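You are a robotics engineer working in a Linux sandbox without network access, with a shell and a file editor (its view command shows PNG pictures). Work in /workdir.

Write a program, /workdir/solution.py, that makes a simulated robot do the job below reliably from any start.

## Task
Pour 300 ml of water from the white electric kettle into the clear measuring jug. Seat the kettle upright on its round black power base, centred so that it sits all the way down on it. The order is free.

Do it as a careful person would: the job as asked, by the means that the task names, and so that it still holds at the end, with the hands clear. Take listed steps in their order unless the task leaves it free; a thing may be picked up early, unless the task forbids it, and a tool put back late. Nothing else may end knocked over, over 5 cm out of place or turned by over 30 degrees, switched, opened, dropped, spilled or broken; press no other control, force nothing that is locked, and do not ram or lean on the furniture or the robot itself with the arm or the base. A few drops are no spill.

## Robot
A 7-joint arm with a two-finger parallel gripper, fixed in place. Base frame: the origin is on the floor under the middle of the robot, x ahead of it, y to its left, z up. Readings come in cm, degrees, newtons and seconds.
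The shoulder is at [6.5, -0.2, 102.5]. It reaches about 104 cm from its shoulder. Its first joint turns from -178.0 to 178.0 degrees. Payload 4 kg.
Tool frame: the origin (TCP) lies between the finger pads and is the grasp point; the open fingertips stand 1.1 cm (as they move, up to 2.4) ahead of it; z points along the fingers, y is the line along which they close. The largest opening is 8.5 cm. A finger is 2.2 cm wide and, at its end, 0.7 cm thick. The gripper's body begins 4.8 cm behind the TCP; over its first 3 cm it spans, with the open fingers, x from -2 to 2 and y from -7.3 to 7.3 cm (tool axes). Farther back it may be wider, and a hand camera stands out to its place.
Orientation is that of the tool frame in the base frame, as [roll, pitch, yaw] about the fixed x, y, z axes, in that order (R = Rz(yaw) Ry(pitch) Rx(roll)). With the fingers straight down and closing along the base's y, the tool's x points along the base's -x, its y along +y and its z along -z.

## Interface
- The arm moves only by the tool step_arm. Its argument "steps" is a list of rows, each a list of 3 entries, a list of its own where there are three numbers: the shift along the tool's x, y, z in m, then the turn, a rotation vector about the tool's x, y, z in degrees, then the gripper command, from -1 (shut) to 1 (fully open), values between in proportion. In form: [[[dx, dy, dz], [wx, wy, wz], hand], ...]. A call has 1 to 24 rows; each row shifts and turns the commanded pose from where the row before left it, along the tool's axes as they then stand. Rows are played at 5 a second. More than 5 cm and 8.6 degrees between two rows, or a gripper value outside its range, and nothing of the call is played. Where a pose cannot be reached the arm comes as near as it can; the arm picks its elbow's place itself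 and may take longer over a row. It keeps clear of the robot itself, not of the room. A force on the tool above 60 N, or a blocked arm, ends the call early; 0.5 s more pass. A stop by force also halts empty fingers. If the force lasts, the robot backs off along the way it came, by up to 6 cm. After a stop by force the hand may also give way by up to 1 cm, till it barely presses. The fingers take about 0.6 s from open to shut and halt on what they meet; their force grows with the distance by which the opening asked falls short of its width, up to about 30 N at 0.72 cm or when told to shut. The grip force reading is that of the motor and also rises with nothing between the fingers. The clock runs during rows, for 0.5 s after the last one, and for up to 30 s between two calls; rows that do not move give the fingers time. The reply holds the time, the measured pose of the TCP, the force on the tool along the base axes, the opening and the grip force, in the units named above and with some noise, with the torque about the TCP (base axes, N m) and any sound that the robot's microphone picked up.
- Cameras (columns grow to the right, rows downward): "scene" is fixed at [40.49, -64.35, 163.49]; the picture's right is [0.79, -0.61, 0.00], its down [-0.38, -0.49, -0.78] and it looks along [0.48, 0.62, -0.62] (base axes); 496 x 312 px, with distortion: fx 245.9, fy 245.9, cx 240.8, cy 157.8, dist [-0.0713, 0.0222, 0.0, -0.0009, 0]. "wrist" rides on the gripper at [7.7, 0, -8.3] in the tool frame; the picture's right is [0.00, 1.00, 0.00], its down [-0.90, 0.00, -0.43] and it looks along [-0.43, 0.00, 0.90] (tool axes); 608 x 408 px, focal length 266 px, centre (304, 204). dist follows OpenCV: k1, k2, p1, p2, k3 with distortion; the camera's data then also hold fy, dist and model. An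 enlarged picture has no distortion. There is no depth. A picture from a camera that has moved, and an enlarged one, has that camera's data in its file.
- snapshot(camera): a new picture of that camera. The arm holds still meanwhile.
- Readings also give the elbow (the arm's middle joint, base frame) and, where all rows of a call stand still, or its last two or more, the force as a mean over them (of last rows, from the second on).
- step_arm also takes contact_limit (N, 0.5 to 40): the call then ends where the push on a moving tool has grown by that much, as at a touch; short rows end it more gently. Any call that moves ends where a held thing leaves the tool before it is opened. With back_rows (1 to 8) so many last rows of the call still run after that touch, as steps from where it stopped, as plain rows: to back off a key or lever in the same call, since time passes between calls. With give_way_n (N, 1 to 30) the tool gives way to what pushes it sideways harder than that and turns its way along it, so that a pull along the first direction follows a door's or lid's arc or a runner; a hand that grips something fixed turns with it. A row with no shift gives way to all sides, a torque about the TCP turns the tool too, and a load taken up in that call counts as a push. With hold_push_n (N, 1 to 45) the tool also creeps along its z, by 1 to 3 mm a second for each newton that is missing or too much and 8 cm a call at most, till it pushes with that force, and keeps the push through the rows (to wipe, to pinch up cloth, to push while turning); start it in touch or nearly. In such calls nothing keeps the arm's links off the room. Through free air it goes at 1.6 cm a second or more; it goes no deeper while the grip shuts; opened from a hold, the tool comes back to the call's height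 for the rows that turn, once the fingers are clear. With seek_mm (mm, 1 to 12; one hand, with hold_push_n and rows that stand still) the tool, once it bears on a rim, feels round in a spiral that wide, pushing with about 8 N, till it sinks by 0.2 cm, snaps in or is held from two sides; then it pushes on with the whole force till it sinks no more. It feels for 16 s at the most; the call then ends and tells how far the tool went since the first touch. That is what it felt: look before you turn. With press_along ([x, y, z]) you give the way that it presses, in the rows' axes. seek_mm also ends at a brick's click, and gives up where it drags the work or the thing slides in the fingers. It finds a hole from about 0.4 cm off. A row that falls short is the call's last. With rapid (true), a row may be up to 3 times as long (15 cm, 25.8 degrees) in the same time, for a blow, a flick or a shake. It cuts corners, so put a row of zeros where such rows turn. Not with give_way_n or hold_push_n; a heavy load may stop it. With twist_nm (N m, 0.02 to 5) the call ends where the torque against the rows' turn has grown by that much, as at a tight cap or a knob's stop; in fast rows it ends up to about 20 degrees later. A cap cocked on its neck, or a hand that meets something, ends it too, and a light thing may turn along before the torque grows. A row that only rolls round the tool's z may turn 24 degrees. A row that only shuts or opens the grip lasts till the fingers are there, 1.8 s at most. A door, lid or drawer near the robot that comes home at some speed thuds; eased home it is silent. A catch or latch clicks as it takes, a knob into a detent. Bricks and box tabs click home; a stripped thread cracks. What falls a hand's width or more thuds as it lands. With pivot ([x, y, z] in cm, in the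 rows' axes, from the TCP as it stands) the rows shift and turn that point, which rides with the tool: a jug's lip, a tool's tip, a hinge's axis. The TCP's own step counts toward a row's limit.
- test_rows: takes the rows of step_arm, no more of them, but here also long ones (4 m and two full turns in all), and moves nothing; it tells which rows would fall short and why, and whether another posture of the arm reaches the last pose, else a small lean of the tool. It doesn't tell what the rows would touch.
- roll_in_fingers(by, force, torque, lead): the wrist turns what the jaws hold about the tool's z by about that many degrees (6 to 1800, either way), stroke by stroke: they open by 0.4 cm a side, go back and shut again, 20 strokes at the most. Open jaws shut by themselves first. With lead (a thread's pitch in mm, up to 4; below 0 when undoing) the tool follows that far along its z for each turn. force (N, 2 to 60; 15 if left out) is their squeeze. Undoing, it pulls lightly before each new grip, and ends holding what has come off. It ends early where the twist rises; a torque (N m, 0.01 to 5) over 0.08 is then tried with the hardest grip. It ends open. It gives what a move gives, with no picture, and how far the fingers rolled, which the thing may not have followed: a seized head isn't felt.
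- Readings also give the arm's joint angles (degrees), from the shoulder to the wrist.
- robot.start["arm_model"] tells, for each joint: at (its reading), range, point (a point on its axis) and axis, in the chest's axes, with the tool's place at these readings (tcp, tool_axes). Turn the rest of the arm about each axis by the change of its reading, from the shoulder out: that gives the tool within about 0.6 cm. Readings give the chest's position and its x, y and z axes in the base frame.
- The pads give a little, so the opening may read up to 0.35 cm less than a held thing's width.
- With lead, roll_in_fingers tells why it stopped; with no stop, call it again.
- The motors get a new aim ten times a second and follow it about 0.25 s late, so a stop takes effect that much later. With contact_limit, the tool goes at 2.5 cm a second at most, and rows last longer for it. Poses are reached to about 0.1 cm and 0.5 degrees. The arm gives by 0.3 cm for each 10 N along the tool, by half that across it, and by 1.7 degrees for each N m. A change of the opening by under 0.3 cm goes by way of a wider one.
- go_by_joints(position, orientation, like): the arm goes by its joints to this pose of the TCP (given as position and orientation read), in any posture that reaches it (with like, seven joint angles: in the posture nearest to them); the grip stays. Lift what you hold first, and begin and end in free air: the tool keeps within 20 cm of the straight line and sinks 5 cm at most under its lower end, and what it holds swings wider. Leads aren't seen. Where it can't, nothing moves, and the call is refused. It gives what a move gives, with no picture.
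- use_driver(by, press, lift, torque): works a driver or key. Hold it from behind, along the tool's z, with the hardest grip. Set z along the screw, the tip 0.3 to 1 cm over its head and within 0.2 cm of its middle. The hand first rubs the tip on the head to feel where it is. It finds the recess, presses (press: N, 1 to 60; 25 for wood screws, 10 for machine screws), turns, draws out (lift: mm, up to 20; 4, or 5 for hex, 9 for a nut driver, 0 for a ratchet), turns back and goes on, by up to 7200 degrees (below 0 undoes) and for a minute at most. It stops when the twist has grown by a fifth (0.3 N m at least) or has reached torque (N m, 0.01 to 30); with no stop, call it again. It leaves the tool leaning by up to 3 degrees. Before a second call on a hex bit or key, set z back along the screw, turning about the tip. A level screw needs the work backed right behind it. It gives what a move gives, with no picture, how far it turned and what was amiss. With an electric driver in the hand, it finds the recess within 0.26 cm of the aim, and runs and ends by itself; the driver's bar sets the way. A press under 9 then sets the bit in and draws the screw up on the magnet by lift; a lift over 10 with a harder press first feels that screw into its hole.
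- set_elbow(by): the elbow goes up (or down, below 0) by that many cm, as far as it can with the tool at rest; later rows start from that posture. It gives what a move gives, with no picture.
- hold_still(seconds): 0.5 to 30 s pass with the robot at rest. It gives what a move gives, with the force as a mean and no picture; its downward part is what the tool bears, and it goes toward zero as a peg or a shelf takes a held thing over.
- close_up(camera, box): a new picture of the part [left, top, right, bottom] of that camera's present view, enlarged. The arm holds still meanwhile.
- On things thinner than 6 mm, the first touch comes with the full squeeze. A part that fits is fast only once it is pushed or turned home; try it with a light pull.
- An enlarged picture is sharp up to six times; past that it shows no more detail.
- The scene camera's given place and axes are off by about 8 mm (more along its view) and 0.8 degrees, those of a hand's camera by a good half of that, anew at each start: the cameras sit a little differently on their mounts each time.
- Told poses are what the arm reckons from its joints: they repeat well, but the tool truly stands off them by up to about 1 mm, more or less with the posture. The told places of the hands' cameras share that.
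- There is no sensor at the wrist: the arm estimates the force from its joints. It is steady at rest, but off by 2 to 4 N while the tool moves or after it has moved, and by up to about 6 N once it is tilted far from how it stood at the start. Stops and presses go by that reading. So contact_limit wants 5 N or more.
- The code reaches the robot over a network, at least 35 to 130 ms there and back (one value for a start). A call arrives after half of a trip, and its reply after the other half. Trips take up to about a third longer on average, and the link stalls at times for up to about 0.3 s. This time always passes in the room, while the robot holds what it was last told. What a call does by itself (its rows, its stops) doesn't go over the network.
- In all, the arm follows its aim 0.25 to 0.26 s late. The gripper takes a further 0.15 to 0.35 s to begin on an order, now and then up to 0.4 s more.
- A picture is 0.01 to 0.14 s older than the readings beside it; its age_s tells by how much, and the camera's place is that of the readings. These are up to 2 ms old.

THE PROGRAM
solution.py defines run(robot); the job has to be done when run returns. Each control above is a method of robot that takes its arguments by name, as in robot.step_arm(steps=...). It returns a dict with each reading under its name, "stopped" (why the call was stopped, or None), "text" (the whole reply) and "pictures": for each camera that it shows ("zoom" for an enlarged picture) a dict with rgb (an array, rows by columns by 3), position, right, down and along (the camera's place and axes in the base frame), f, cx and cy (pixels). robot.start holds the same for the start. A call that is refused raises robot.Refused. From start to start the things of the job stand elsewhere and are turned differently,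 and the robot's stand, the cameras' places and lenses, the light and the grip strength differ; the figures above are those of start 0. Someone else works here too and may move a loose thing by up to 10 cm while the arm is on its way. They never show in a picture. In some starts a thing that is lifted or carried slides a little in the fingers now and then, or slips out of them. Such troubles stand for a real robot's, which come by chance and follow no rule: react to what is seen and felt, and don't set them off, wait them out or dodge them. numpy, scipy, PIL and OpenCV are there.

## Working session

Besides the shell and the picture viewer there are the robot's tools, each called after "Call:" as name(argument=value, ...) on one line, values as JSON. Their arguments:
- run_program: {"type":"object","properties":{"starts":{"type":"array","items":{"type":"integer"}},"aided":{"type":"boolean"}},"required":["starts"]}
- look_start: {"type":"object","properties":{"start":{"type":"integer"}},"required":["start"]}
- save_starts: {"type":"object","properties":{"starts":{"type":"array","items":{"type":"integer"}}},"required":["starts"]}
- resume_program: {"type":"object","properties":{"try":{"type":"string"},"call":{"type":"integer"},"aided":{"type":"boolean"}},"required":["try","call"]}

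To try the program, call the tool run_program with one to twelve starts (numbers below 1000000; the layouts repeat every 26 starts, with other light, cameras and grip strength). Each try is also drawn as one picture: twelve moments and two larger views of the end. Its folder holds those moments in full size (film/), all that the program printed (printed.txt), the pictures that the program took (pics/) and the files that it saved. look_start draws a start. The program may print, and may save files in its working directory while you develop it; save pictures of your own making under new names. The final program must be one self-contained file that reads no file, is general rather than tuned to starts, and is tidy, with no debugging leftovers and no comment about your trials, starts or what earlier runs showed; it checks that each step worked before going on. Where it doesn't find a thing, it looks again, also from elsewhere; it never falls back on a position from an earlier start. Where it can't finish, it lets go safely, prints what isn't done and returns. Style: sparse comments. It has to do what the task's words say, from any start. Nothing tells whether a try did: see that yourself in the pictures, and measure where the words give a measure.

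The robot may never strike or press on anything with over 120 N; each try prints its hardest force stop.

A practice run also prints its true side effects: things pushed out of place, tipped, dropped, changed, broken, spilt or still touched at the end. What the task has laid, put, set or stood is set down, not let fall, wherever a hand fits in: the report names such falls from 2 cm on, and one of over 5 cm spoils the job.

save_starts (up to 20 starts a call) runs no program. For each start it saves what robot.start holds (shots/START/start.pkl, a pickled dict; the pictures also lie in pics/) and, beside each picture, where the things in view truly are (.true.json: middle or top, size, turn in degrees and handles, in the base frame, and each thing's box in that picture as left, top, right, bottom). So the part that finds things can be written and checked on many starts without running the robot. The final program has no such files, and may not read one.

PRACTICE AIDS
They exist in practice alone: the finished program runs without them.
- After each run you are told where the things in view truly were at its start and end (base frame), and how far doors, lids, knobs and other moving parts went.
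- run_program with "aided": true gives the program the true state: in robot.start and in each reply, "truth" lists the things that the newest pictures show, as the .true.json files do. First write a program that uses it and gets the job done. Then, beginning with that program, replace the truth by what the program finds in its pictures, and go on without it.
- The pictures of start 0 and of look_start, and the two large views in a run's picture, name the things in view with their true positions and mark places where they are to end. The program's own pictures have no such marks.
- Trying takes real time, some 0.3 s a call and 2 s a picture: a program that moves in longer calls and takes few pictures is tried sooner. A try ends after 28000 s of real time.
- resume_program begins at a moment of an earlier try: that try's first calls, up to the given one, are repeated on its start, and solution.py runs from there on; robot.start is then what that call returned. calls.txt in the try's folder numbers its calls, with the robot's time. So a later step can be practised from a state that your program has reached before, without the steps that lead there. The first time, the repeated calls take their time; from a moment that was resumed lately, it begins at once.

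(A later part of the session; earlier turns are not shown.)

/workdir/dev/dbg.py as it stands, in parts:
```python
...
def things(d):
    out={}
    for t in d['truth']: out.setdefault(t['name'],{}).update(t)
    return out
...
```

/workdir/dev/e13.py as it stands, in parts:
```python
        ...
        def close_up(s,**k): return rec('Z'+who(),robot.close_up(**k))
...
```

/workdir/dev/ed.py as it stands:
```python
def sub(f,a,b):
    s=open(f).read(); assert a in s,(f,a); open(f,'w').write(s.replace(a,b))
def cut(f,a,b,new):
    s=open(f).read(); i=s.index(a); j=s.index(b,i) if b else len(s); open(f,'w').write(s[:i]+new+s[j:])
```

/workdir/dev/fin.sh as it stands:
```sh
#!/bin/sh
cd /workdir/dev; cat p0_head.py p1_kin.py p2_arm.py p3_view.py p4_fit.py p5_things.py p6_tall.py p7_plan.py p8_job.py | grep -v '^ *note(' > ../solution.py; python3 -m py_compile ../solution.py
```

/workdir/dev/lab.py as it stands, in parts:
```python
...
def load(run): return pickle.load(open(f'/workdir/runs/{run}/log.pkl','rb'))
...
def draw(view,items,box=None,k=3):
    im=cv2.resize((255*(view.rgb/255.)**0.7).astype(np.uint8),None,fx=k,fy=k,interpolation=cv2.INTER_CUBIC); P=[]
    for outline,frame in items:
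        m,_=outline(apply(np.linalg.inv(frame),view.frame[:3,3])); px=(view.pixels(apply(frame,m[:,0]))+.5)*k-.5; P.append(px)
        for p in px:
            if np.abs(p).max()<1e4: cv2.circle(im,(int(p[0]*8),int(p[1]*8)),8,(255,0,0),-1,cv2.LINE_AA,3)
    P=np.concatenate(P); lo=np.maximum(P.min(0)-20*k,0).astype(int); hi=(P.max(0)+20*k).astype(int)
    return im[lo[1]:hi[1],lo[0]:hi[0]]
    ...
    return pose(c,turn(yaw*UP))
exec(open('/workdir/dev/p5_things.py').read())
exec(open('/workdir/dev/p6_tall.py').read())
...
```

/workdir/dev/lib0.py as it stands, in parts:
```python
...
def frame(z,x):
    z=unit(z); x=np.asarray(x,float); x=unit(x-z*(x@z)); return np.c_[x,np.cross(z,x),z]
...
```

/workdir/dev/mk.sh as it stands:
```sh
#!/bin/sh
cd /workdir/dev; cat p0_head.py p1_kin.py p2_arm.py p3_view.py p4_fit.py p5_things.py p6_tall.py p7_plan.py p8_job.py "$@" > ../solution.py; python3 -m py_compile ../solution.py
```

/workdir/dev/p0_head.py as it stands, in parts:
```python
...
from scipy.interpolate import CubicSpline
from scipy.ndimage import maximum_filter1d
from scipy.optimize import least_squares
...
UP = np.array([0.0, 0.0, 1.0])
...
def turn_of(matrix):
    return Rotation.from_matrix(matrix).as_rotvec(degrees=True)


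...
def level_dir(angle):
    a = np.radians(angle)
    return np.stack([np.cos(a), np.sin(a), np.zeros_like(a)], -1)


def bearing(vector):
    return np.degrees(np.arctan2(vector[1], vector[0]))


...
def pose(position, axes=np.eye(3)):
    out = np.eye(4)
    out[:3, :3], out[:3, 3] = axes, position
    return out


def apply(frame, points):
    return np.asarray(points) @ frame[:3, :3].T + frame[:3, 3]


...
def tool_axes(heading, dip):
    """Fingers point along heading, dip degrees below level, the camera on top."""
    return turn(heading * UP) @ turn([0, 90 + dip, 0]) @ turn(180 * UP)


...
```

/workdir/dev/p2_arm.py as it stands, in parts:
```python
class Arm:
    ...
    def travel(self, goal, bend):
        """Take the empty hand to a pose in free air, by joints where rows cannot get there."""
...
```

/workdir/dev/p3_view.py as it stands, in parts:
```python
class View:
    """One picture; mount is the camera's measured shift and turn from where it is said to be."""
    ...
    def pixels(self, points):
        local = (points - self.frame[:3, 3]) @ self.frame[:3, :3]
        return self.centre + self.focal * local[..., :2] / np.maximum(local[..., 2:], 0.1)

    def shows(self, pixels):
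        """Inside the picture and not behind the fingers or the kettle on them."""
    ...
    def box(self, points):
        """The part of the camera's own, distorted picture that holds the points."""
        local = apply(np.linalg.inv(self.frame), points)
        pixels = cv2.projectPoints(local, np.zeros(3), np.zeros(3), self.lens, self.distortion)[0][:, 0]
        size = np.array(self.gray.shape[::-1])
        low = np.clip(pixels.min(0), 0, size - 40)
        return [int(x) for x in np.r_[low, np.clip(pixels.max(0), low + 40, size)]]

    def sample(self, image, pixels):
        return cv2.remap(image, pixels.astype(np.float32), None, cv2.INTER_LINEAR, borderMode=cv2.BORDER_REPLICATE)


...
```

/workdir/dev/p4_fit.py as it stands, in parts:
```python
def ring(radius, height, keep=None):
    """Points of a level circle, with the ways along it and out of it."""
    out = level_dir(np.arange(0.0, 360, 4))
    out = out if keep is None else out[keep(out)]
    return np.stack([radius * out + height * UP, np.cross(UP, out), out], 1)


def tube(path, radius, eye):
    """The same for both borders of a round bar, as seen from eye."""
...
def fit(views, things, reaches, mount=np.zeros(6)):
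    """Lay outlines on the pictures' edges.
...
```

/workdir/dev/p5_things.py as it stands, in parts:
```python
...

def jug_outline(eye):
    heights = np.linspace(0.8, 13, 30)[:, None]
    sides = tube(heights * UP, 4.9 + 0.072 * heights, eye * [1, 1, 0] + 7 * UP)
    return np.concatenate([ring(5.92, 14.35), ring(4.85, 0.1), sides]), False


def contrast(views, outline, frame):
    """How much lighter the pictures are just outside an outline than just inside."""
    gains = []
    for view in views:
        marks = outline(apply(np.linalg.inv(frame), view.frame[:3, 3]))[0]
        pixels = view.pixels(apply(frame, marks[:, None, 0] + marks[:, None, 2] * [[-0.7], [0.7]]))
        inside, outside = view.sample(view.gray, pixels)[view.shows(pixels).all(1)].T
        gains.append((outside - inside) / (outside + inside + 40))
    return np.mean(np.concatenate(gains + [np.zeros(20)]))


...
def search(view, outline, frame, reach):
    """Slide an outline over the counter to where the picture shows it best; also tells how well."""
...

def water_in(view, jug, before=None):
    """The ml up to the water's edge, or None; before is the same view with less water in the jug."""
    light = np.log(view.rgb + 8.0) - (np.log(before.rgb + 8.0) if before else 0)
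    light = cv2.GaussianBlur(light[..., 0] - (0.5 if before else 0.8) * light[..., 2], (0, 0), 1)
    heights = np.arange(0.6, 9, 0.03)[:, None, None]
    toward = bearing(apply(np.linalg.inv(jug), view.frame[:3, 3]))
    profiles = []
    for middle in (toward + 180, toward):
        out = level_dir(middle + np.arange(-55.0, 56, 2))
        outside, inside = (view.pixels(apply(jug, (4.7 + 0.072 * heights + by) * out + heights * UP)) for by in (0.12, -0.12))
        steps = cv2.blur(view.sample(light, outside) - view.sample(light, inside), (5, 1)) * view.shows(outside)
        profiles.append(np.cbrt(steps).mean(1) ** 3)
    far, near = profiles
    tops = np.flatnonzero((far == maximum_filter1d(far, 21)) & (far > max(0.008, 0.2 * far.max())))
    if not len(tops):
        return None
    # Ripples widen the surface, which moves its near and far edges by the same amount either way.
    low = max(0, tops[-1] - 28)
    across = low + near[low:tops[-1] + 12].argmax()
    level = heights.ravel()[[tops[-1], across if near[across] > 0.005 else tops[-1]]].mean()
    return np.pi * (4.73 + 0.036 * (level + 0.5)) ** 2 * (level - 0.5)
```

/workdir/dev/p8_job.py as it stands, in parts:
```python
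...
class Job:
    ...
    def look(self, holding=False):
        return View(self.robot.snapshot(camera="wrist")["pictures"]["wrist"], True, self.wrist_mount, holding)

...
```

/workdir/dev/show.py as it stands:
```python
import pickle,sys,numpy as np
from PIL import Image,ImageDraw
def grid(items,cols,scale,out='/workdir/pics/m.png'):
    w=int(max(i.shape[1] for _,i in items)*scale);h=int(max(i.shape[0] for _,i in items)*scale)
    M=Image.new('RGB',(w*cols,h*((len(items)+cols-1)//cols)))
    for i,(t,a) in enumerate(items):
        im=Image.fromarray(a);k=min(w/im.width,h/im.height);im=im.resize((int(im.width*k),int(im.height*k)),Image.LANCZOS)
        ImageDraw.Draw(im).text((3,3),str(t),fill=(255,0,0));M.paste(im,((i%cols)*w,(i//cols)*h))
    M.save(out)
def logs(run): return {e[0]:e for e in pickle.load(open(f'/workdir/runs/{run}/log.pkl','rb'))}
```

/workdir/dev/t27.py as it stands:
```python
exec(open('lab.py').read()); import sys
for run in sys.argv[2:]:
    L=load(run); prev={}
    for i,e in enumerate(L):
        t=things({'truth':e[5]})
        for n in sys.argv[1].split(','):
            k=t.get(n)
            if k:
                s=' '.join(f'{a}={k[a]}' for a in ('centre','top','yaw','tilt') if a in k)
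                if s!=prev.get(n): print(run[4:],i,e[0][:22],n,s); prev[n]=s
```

View /workdir/pics/m.png

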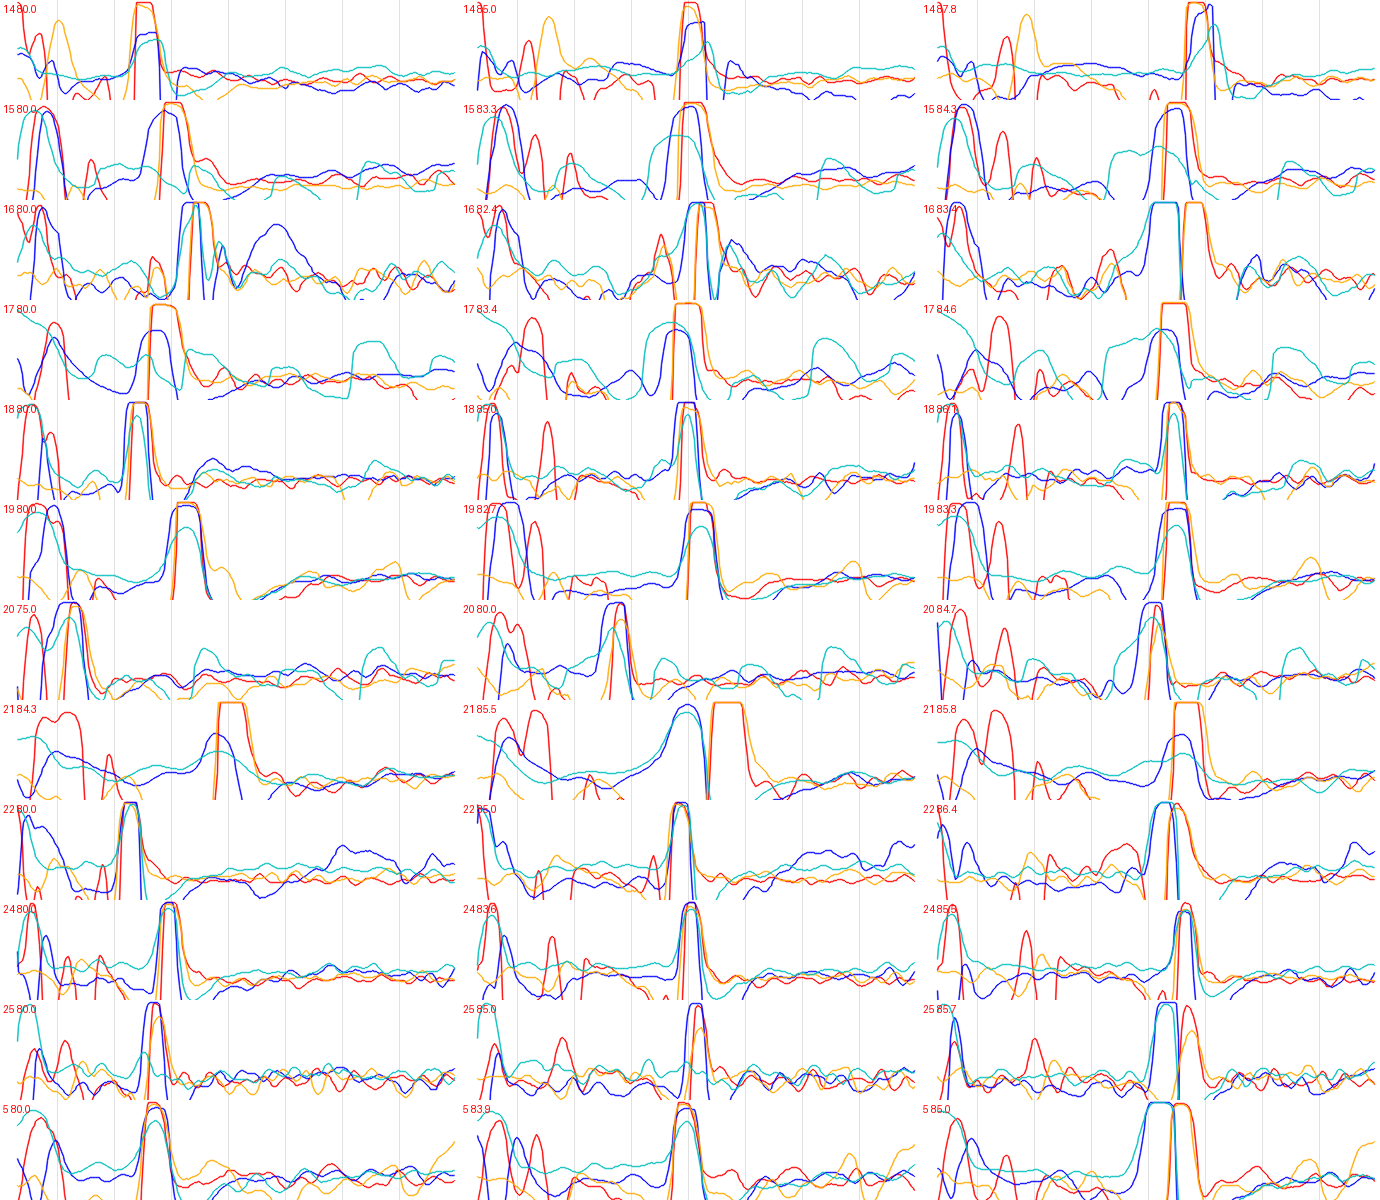

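```bash
cd /workdir/dev; cat ed.py; python3 - <<'E'
from ed import *
s=open('p5_things.py').read()
s=s[:s.index('def water_in')]+'''LEVELS = np.arange(1.2, 9, 0.03)


def wall_steps(view, jug):
    """For each level, how much less red light there is just inside the jug's far and near walls than outside."""
    red = cv2.GaussianBlur(np.log(view.rgb[..., 0] + 8.0), (0, 0), 0.8)
    toward = bearing(apply(np.linalg.inv(jug), view.frame[:3, 3]))
    out, heights = level_dir(toward + np.r_[120:241:2, -60:61:2]), LEVELS[:, None, None]
    outside, inside = (view.pixels(apply(jug, (4.7 + 0.072 * heights + by) * out + heights * UP)) for by in (0.1, -0.1))
    return cv2.blur(view.sample(red, outside) - view.sample(red, inside), (3, 1)) * view.shows(outside)


def water_in(steps):
    """The ml up to the water's edge, or None, and by how much ripples part its far and near sides."""
    far, near = np.tanh(steps / 0.025).reshape(len(LEVELS), 2, -1).mean(2).clip(0).T
    far, near = (gaussian_filter1d(side, 2) for side in (far, near))
    parted = LEVELS[:, None] - LEVELS
    scores = np.sqrt(np.outer(far, near)) * np.exp(-((parted - 0.2) / 1.2) ** 4)
    best = np.unravel_index(scores.argmax(), scores.shape)
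    level = LEVELS[list(best)].mean()
    water = np.pi * (4.73 + 0.036 * (level + 0.5)) ** 2 * (level - 0.5)
    other = scores[np.abs(LEVELS - level) > 0.7].max()
    return water, parted[best], scores.max(), other
'''
open('p5_things.py','w').write(s)
sub('p0_head.py','maximum_filter1d','gaussian_filter1d')
E
cat > t42.py <<'E'
exec(open('lab.py').read()); import sys
D=pickle.load(open('gauge.pkl','rb'))
f=lambda r:'%.0f/%.2f/%.2f/%.2f'%r
for run,out in D.items():
    jug=out[0][3]; S0=wall_steps(View(out[0][1],False,out[0][2]),jug); job=pickle.load(open(f'../runs/{run}/job.pkl','rb'))
    L=load(run); end=[e for e in L if e[0].startswith('Zzoom') and 'glimpse' not in e[0] and 'pour' not in e[0]]
    print(run[9:],'dR',*['%.1f:'%t+f(water_in(wall_steps(View(p,False,m),jug)-S0)) for t,p,m,j in out[2:]])
    print('   R',*['%.1f:'%t+f(water_in(wall_steps(View(p,False,m),j))) for t,p,m,j in out[2:]])
    o=[]
    for e in end:
        sc=e[1]['position'][2]>140; v=View(e[1],False,job['scene_mount' if sc else 'wrist_mount'])
        j,_=search(v,jug_outline,pose(job['jug']),3); j=fit([v],[(jug_outline,j,[.5,.5,.3,.3,.3,0])],(.8,.4,.2,.15))[0][0]
        o.append(('S ' +f(water_in(wall_steps(v,jug)-S0))+' ' if sc else 'W ')+f(water_in(wall_steps(v,j))))
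    print('   end',*o)
E
python3 t42.py
```

```text
def sub(f,a,b):
    s=open(f).read(); assert a in s,(f,a); open(f,'w').write(s.replace(a,b))
def cut(f,a,b,new):
    s=open(f).read(); i=s.index(a); j=s.index(b,i) if b else len(s); open(f,'w').write(s[:i]+new+s[j:])
14 dR 70.0:127/-0.45/0.08/0.08 75.0:194/0.36/0.09/0.07 80.0:153/-0.06/0.75/0.19 85.0:271/-0.09/0.83/0.15 87.8:338/-0.15/0.92/0.18
   R 70.0:135/0.30/0.16/0.16 75.0:59/0.24/0.17/0.16 80.0:110/-0.18/0.68/0.30 85.0:201/-0.24/0.64/0.25 87.8:358/0.21/0.90/0.36
   end
15 dR 70.0:79/-0.12/0.07/0.04 75.0:60/0.27/0.98/0.29 80.0:182/0.15/0.92/0.40 83.3:267/0.06/0.95/0.11 84.3:303/0.06/0.94/0.17
   R 70.0:90/0.60/0.44/0.36 75.0:66/0.06/0.99/0.59 80.0:182/0.15/0.97/0.52 83.3:267/0.06/0.98/0.38 84.3:303/0.12/0.98/0.40
   end
16 dR 70.0:304/-0.15/0.13/0.13 75.0:98/0.15/0.98/0.34 80.0:220/0.18/0.99/0.41 82.4:283/0.15/0.99/0.58 83.4:309/0.45/1.00/0.37
   R 70.0:406/-0.24/0.25/0.21 75.0:53/0.06/0.82/0.21 80.0:211/0.18/0.90/0.49 82.4:266/0.09/0.99/0.39 83.4:315/0.54/0.98/0.47
   end
17 dR 70.0:350/-0.09/0.12/0.09 75.0:54/0.09/0.90/0.28 80.0:169/0.12/0.77/0.19 83.4:255/0.18/0.78/0.49 84.6:292/0.09/0.78/0.40
   R 70.0:165/-0.36/0.18/0.18 75.0:56/0.15/0.85/0.24 80.0:173/0.15/0.85/0.23 83.4:265/0.12/0.84/0.43 84.6:298/0.18/0.87/0.35
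   end
18 dR 70.0:645/0.09/0.10/0.05 75.0:50/0.00/0.18/0.10 80.0:142/0.06/0.99/0.16 85.0:264/0.09/0.99/0.27 86.1:301/0.06/0.98/0.20
   R 70.0:459/0.54/0.24/0.16 75.0:413/0.36/0.26/0.10 80.0:108/0.18/0.92/0.27 85.0:264/0.03/0.95/0.25 86.1:301/0.06/0.96/0.26
   end
19 dR 70.0:317/0.36/0.16/0.12 75.0:88/0.06/0.97/0.09 80.0:206/0.06/0.96/0.06 82.7:278/0.03/0.94/0.15 83.3:304/0.03/0.94/0.10
   R 70.0:286/0.18/0.57/0.50 75.0:82/0.03/1.00/0.48 80.0:204/0.06/0.99/0.59 82.7:279/0.18/0.99/0.49 83.3:301/0.18/0.99/0.50
   end
20 dR 70.0:466/0.42/0.08/0.07 75.0:55/0.12/0.96/0.13 80.0:168/0.09/0.93/0.11 84.7:273/0.09/0.89/0.22
   R 70.0:659/-0.33/0.32/0.22 75.0:644/-0.12/0.31/0.21 80.0:134/0.27/0.82/0.31 84.7:248/0.24/0.49/0.30
   end
21 dR 70.0:498/-0.09/0.09/0.09 75.0:50/0.00/0.74/0.16 80.0:145/0.21/0.67/0.11 84.3:258/0.24/0.74/0.45 85.5:287/0.57/0.95/0.58 85.8:313/0.12/0.74/0.43
   R 70.0:427/-0.51/0.15/0.14 75.0:50/0.00/0.58/0.18 80.0:144/0.12/0.76/0.17 84.3:264/0.21/0.77/0.42 85.5:292/0.57/0.91/0.59 85.8:315/0.18/0.77/0.38
   end
22 dR 70.0:432/-0.09/0.07/0.07 75.0:505/0.84/0.09/0.08 80.0:130/0.00/0.98/0.12 85.0:253/0.00/0.96/0.21 86.4:296/0.24/0.96/0.53
   R 70.0:56/-0.15/0.19/0.15 75.0:516/0.51/0.14/0.11 80.0:108/0.06/0.88/0.27 85.0:248/0.18/0.90/0.24 86.4:311/0.51/0.93/0.61
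   end
24 dR 70.0:146/0.24/0.04/0.04 75.0:63/0.09/0.97/0.08 80.0:183/0.06/0.97/0.13 83.6:267/0.06/0.95/0.17 85.5:315/0.06/0.89/0.17
   R 70.0:529/0.03/0.21/0.14 75.0:459/0.12/0.21/0.16 80.0:173/0.03/0.98/0.39 83.6:234/-0.18/0.94/0.20 85.5:311/0.03/0.91/0.24
   end
25 dR 70.0:411/-0.36/0.08/0.08 75.0:50/0.00/0.97/0.09 80.0:165/0.06/0.92/0.20 85.0:277/0.06/0.89/0.15 85.7:305/0.36/0.92/0.16
   R 70.0:510/0.06/0.13/0.13 75.0:630/0.18/0.20/0.12 80.0:114/-0.33/0.91/0.20 85.0:277/0.06/0.92/0.19 85.7:307/0.39/0.93/0.23
   end
5 dR 70.0:386/0.42/0.05/0.05 75.0:50/0.00/0.96/0.15 80.0:165/-0.06/0.93/0.20 83.9:260/-0.06/0.93/0.29 85.0:296/0.36/0.98/0.15
   R 70.0:659/0.27/0.24/0.23 75.0:50/0.00/0.93/0.37 80.0:161/-0.03/0.97/0.27 83.9:259/0.09/0.94/0.29 85.0:295/0.45/0.98/0.31
   end
```

```bash
cd /workdir/dev; cat > t43.py <<'E'
exec(open('lab.py').read()); import sys
D=pickle.load(open('gauge.pkl','rb')); it=[]
for run,out in D.items():
    t,p,m,j=out[0]; v=View(p,False,m); job=pickle.load(open(f'../runs/{run}/job.pkl','rb'))
    g=cv2.GaussianBlur(v.gray,(0,0),.6); v.rgb=np.clip(150+7*(g-cv2.GaussianBlur(g,(0,0),6)),0,255).astype(np.uint8)[...,None].repeat(3,2)
    im=draw(v,[(lambda e:(jug_outline(e)[0][::2],0),j)],k=2)
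    print(run,j[:3,3]-job['jug'],turn_of(j[:3,:3]))
    it.append((run[9:],im))
grid(it,4,.8)
E
python3 t43.py
```

```text
031_start14 [ 0.05 -0.69  0.72] [ 0.67 -0.48  0.  ]
031_start15 [-0.16 -0.16  0.22] [-0.84  0.    0.  ]
031_start16 [-0.03 -0.89  0.62] [-0.73  0.58  0.  ]
031_start17 [-0.12  0.74  0.74] [0.69 0.37 0.  ]
031_start18 [-0.53 -0.96  0.68] [-0.3   0.32  0.  ]
031_start19 [-0.06 -0.84  0.81] [-0.6   0.27  0.  ]
031_start20 [-0.12  1.3   0.7 ] [1.45 0.   0.  ]
031_start21 [-0.04  0.71  0.74] [0.82 0.3  0.  ]
031_start22 [-0.02 -1.29  0.99] [ 0.48 -0.19  0.  ]
031_start24 [-0.21 -1.25  0.72] [-0.38  0.09  0.  ]
031_start25 [-0.57  1.55  0.71] [1.19 0.24 0.  ]
031_start5 [-0.58  1.36  1.35] [ 0.16 -0.26  0.  ]
```

View /workdir/pics/m.png

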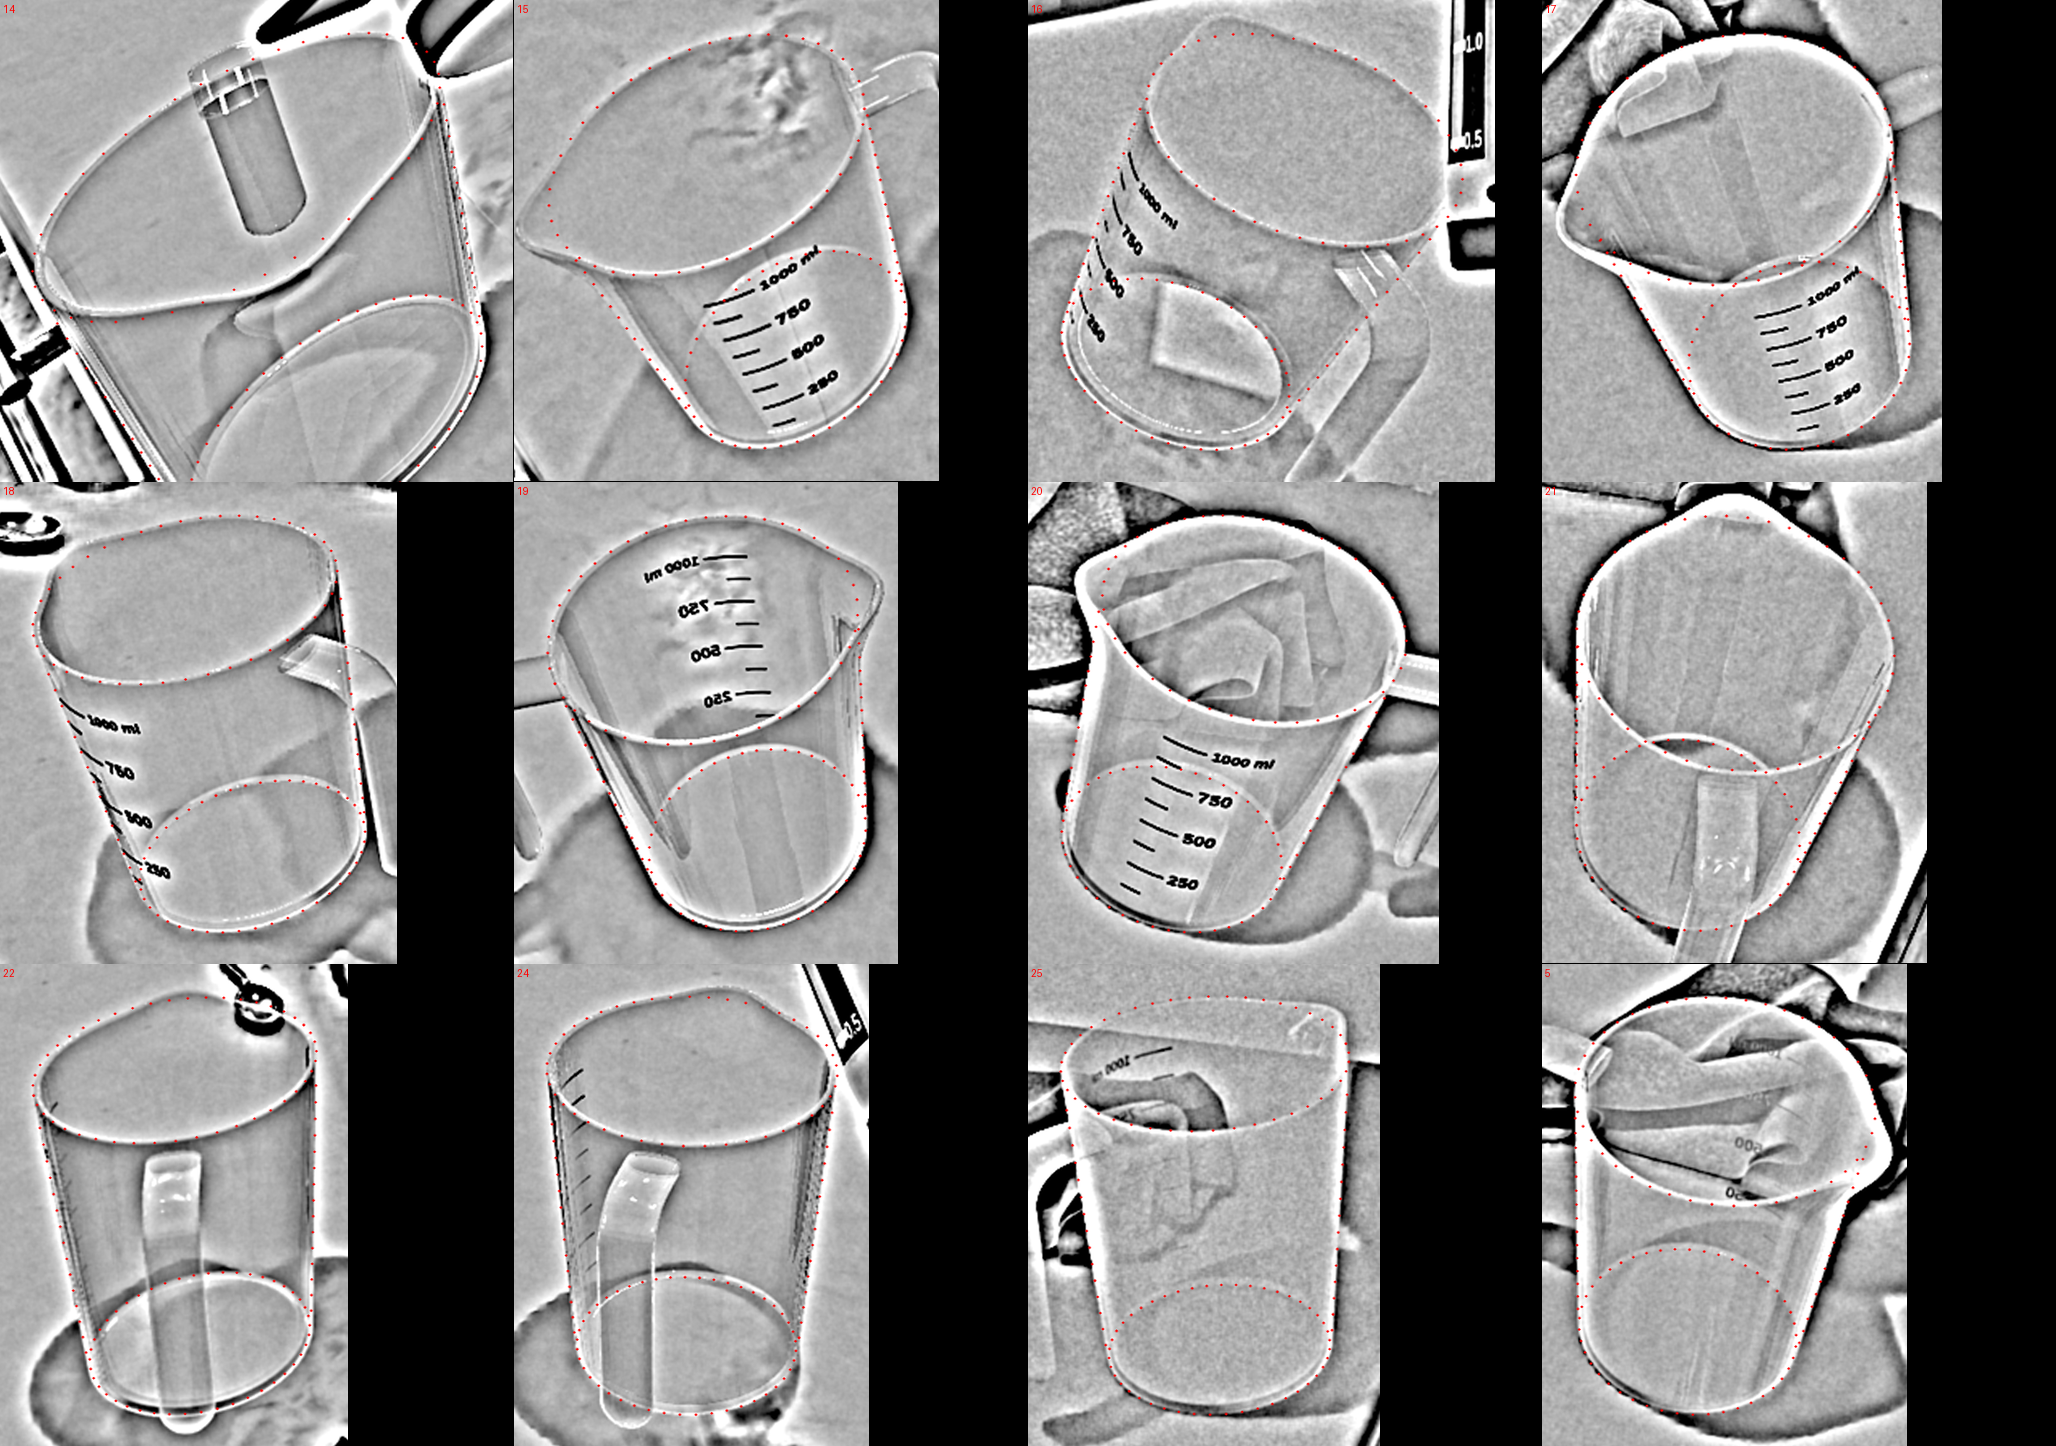

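```bash
cd /workdir/dev; cat > t44.py <<'E'
exec(open('lab.py').read()); import sys
D=pickle.load(open('gauge.pkl','rb'))
def mk(k,far):
    def o(eye):
        heights = np.linspace(0.8, 13, 30)[:, None]
        sides = tube(heights * UP, k*(4.9 + 0.072 * heights), eye * [1, 1, 0] + 7 * UP)
        return np.concatenate([ring(5.92*k, 14.35*k), ring(4.85*k, 0.1,None if far else (lambda out: out@eye>0)), sides]), False
    return o
V={'full':(mk(1,1),(.8,.4,.2,.15)),'full2':(mk(1,1),(.4,.25,.15)),'near':(mk(1,0),(.4,.25,.15)),'nearK':(mk(1.013,0),(.4,.25,.15)),'nearK3':(mk(1.013,0),(.4,.3,.3))}
for name,(o,re) in V.items():
    R=[];Z=[]
    for run,out in D.items():
        job=pickle.load(open(f'../runs/{run}/job.pkl','rb')); last=View(out[-1][1],False,out[-1][2]); dry=View(out[0][1],False,out[0][2]); r=[]
        for t,p,m,_ in out:
            v=View(p,False,m); j,sc=search(v,o,pose(job['jug']),2); j=fit([v],[(o,j,[.5,.5,.3,.3,.3,0])],re)[0][0]
            r.append(water_in(wall_steps(last,j)-wall_steps(dry,j))[0]); Z.append(j[2,3]-88)
        R.append((np.mean(r[:3]),np.ptp(r[:3]),np.abs(np.array(r[3:])-np.mean(r[:3])).max()))
    R=np.array(R); print(name,'z %.2f'%np.mean(Z)); print(R.T.round().astype(int))
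print([t for t in load('031_start5')[0][5] if 'jug' in t['name']])
E
python3 t44.py
```

```text
full z 0.69
[[340 303 309 295 301 301 273 314 299 315 306 295]
 [  9   1   1   7   0   8   1   7   1   0   1   2]
 [ 46   2  22   3  43   2  29   9  24  55  53   5]]
full2 z 0.55
[[338 302 308 299 301 302 267 315 289 315 281 262]
 [  7   0   2   1   0   5   4   6   6   0   5   1]
 [ 19   1  12   5  32   1  25  53  14  61  26  31]]
near z 0.59
[[330 302 298 297 301 300 278 317 295 315 275 295]
 [ 11   0  25   0   0   1   0   2  16   0   2   2]
 [ 21   1  20   2   2   2  30   6  19  10  32   2]]
nearK z -0.11
[[353 305 311 303 305 304 280 319 317 319 310 295]
 [  2   1   1   0   1   0   0   2   4   1   0   1]
 [  2   0   8   4   2   0   0   6   2   3   0   2]]
nearK3 z -0.13
[[353 306 311 301 305 304 280 321 317 319 310 296]
 [  1   1   1   0   1   1   0   0   1   0   0   0]
 [  3   0  12   1   2   0   0   4   2   4   0   1]]
[{'name': 'measuring jug', 'centre': [37.0, -6.7, 95.2], 'size': [17.3, 12.0, 14.5], 'yaw': 8.0, 'tilt': 0, 'foot_top_z': [88.0, 102.5], 'handles': [[45.0, -5.6, 96.0]]}]
```

```bash
cd /workdir/dev; python3 - <<'E'
from ed import *
cut('p5_things.py','def jug_outline','def contrast','''def jug_outline(eye):
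    heights = np.linspace(0.8, 13, 30)[:, None]
    sides = tube(heights * UP, 4.96 + 0.073 * heights, eye * [1, 1, 0] + 7 * UP)
    return np.concatenate([ring(6, 14.54), ring(4.91, 0.1, lambda out: out @ eye > 0), sides]), False


''')
E
python3 t27.py "kettle base" 031_start19 031_start20 | cut -c1-150 | head -50; grep -E "seated|down|survey|base|slip|STOP" ../runs/031_start19/notes.txt | head -14;  grep -E "seated|down|survey|base|slip|STOP" ../runs/031_start20/notes.txt | head; ls ../runs/031_start19 ../runs/031_start19/film
```

```text
start19 0 start kettle base top=[82.7, 0.8, 90.0] yaw=-114.0
start19 29 see_held/seat kettle base centre=[82.7, 0.8, 89.5] top=[82.7, 0.8, 90.0] yaw=-114.0 tilt=2
start19 30 see_held/seat kettle base centre=[82.8, 0.7, 89.5] top=[82.8, 0.7, 90.0] yaw=-114.0 tilt=3
start19 31 see_held/seat kettle base centre=[82.7, 0.7, 89.5] top=[82.7, 0.7, 90.0] yaw=-115.0 tilt=3
start19 32 withdraw/set_down/seat kettle base centre=[83.2, 0.7, 89.5] top=[83.2, 0.7, 90.0] yaw=-115.0 tilt=3
start19 39 see_held/hook_kettle/p kettle base centre=[83.1, 0.6, 89.5] top=[83.1, 0.6, 90.0] yaw=-115.0 tilt=3
start19 40 find_base/seat kettle base top=[83.1, 0.6, 90.0] yaw=-115.0
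start19 41 see_held/seat kettle base centre=[83.1, 0.6, 89.5] top=[83.1, 0.6, 90.0] yaw=-115.0 tilt=3
start19 44 withdraw/set_down/seat kettle base centre=[83.9, 0.7, 89.5] top=[83.9, 0.7, 90.0] yaw=-114.0 tilt=2
start19 45 withdraw/set_down/seat kettle base centre=[84.0, 0.7, 89.5] top=[83.9, 0.7, 90.0] yaw=-114.0 tilt=2
start19 51 see_held/hook_kettle/p kettle base centre=[84.0, 0.5, 89.5] top=[84.0, 0.5, 90.0] yaw=-115.0 tilt=2
start19 52 find_base/seat kettle base top=[84.0, 0.5, 90.0] yaw=-115.0
start19 54 see_held/seat kettle base centre=[84.0, 0.5, 89.5] top=[84.0, 0.5, 90.0] yaw=-115.0 tilt=2
start19 57 withdraw/set_down/seat kettle base centre=[84.1, 0.5, 89.5] top=[84.1, 0.5, 90.0] yaw=-115.0 tilt=2
start19 58 withdraw/set_down/seat kettle base centre=[84.1, 0.5, 89.5] top=[84.0, 0.5, 90.0] yaw=-115.0 tilt=2
start19 64 see_held/hook_kettle/p kettle base centre=[84.0, 0.4, 89.5] top=[84.0, 0.4, 90.0] yaw=-115.0 tilt=2
start19 65 find_base/seat kettle base top=[84.0, 0.4, 90.0] yaw=-115.0
start19 66 see_held/seat kettle base centre=[84.0, 0.4, 89.5] top=[84.0, 0.4, 90.0] yaw=-115.0 tilt=2
start19 69 withdraw/set_down/seat kettle base centre=[84.1, 0.4, 89.5] top=[84.0, 0.4, 90.0] yaw=-115.0 tilt=2
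start19 77 find_base/seat kettle base top=[84.0, 0.4, 90.0] yaw=-115.0
start19 78 see_held/seat kettle base centre=[84.1, 0.4, 89.5] top=[84.0, 0.4, 90.0] yaw=-115.0 tilt=2
start19 80 withdraw/set_down/put_ kettle base centre=[84.0, 0.3, 89.4] top=[84.0, 0.4, 90.0] yaw=-115.0 tilt=2
start19 81 withdraw/set_down/put_ kettle base centre=[84.0, 0.3, 89.5] top=[84.0, 0.3, 90.0] yaw=-115.0 tilt=2
start19 85 survey kettle base top=[84.0, 0.3, 90.0] yaw=-115.0
start20 0 start kettle base top=[87.1, 8.5, 90.6] yaw=125.0
start20 28 see_held/seat kettle base centre=[87.1, 8.4, 90.1] top=[87.1, 8.5, 90.6] yaw=125.0 tilt=7
start20 29 see_held/seat kettle base centre=[87.1, 8.5, 90.1] top=[87.2, 8.5, 90.6] yaw=126.0 tilt=7
start20 31 withdraw/set_down/seat kettle base centre=[87.7, 8.7, 89.9] top=[87.8, 8.7, 90.4] yaw=129.0 tilt=6
start20 36 survey kettle base top=[87.8, 8.7, 90.4] yaw=129.0
25 #13 survey 0.96 0.84 3.29
188 #29 base 0.65 0.05
199 #32 slip 0.28 -0.33 0.00
209 #32 down 0.90 -2.20 8.80
218 #37 seated 0.86 0.29 -0.00 0.93 9.22 | r 1 0 0 s 0.0 0.2 0.1
239 #41 base 0.65 0.65
250 #44 slip 0.05 -0.27 0.00
264 #44 down 1.50 -1.43 8.80
273 #49 seated 0.88 0.58 0.34 0.77 9.02 | r 1 0 0 s 0.0 0.2 0.1
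296 #53 base 0.67 1.23
299 #54 base 0.70 0.03
309 #57 slip -0.23 -0.30 0.00
318 #57 down 0.60 -6.66 4.00
326 #62 seated 0.88 0.13 0.46 0.87 8.96 | r 1 0 0 s 0.0 0.2 0.1
26 #13 survey 0.98 0.65 0.53
151 #28 base 0.58 0.27
162 #31 slip 0.01 -0.04 0.00
174 #31 down 1.20 4.52 13.20
182 #36 seated 0.28 -0.43 1.01 0.54 4.23 | r 1 7 1 s -0.8 -1.5 -0.5
211 #47 survey 0.42 6.73
232 #58 survey 0.30 0.47 7.26
253 #69 survey 0.27 0.48 2.18
275 #80 survey 0.43 6.53
298 #91 survey 0.28 0.47 1.73
../runs/031_start19:
calls.txt
film
film.png
job.pkl
log.pkl
notes.txt
pics
printed.txt
solution.py

../runs/031_start19/film:
00_0s.png
01_22s.png
02_49s.png
03_80s.png
04_105s.png
05_133s.png
06_179s.png
07_223s.png
08_280s.png
09_348s.png
10_433s.png
11_506s.png
```

```bash
cd /workdir/dev; cat > t45.py <<'E'
exec(open('lab.py').read()); import sys
it=[]
for a in sys.argv[1:]:
    run,ids=a.split(':'); L=load(run)
    for i in map(int,ids.split(',')):
        e=L[i]; it.append(('%s %d %s'%(run[4:],i,e[0][:14]),(255*(e[1]['rgb']/255.)**.7).astype(np.uint8)))
grid(it,3,1)
E
python3 t45.py 031_start19:28,31,32,34,35,36 031_start20:27,30,33,34,35,44
```

```text
(no output)
```

View /workdir/pics/m.png

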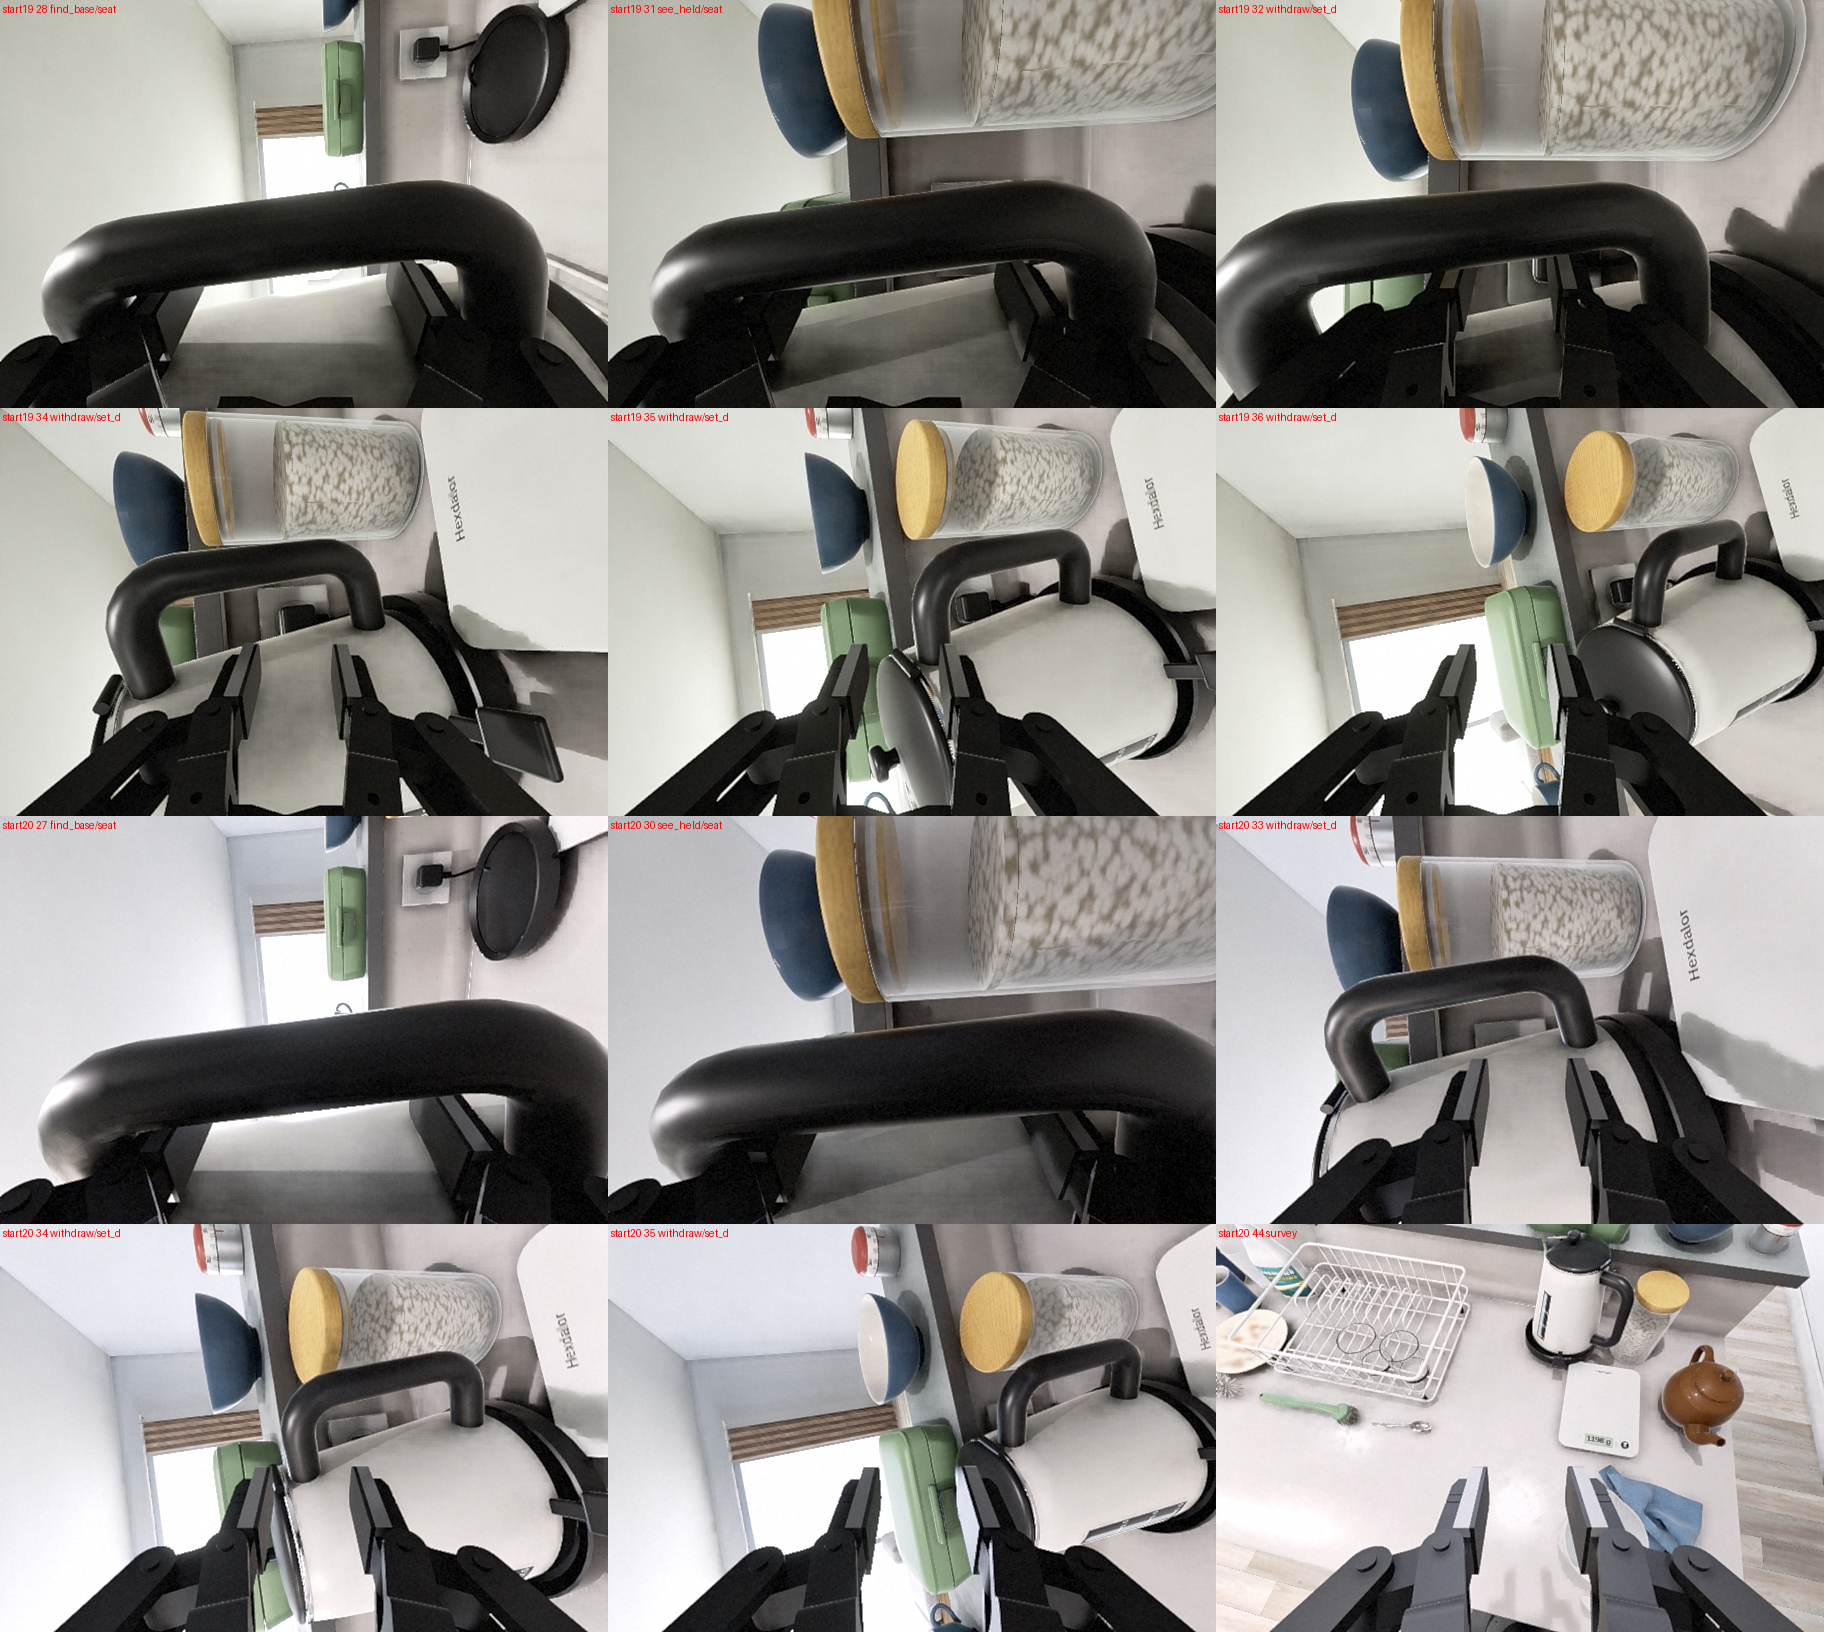

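```bash
cd /workdir/dev; cat > e15.py <<'E'

def note(*a,**k): pass
def run(robot):
    J=Job(robot); b=np.array(things(robot.start)['kettle base']['top']); out=[]
    a0=bearing(b-J.arm.kin.shoulder)
    for d,r,up,dip in ((-40,18,24,62),(0,14,28,72),(45,16,26,62)):
        J.arm.travel(pose(b-r*level_dir(a0+d)+up*UP,tool_axes(a0+d,dip)),1)
        v=J.look(); box=v.box(b+np.r_[ring(14,-2)[:,0],ring(12,8)[:,0]])
        out.append(robot.close_up(camera='wrist',box=box)['pictures']['zoom'])
    pickle.dump(out,open('z.pkl','wb'))
E
./mk.sh dbg.py e15.py
```

```text
(no output)
```

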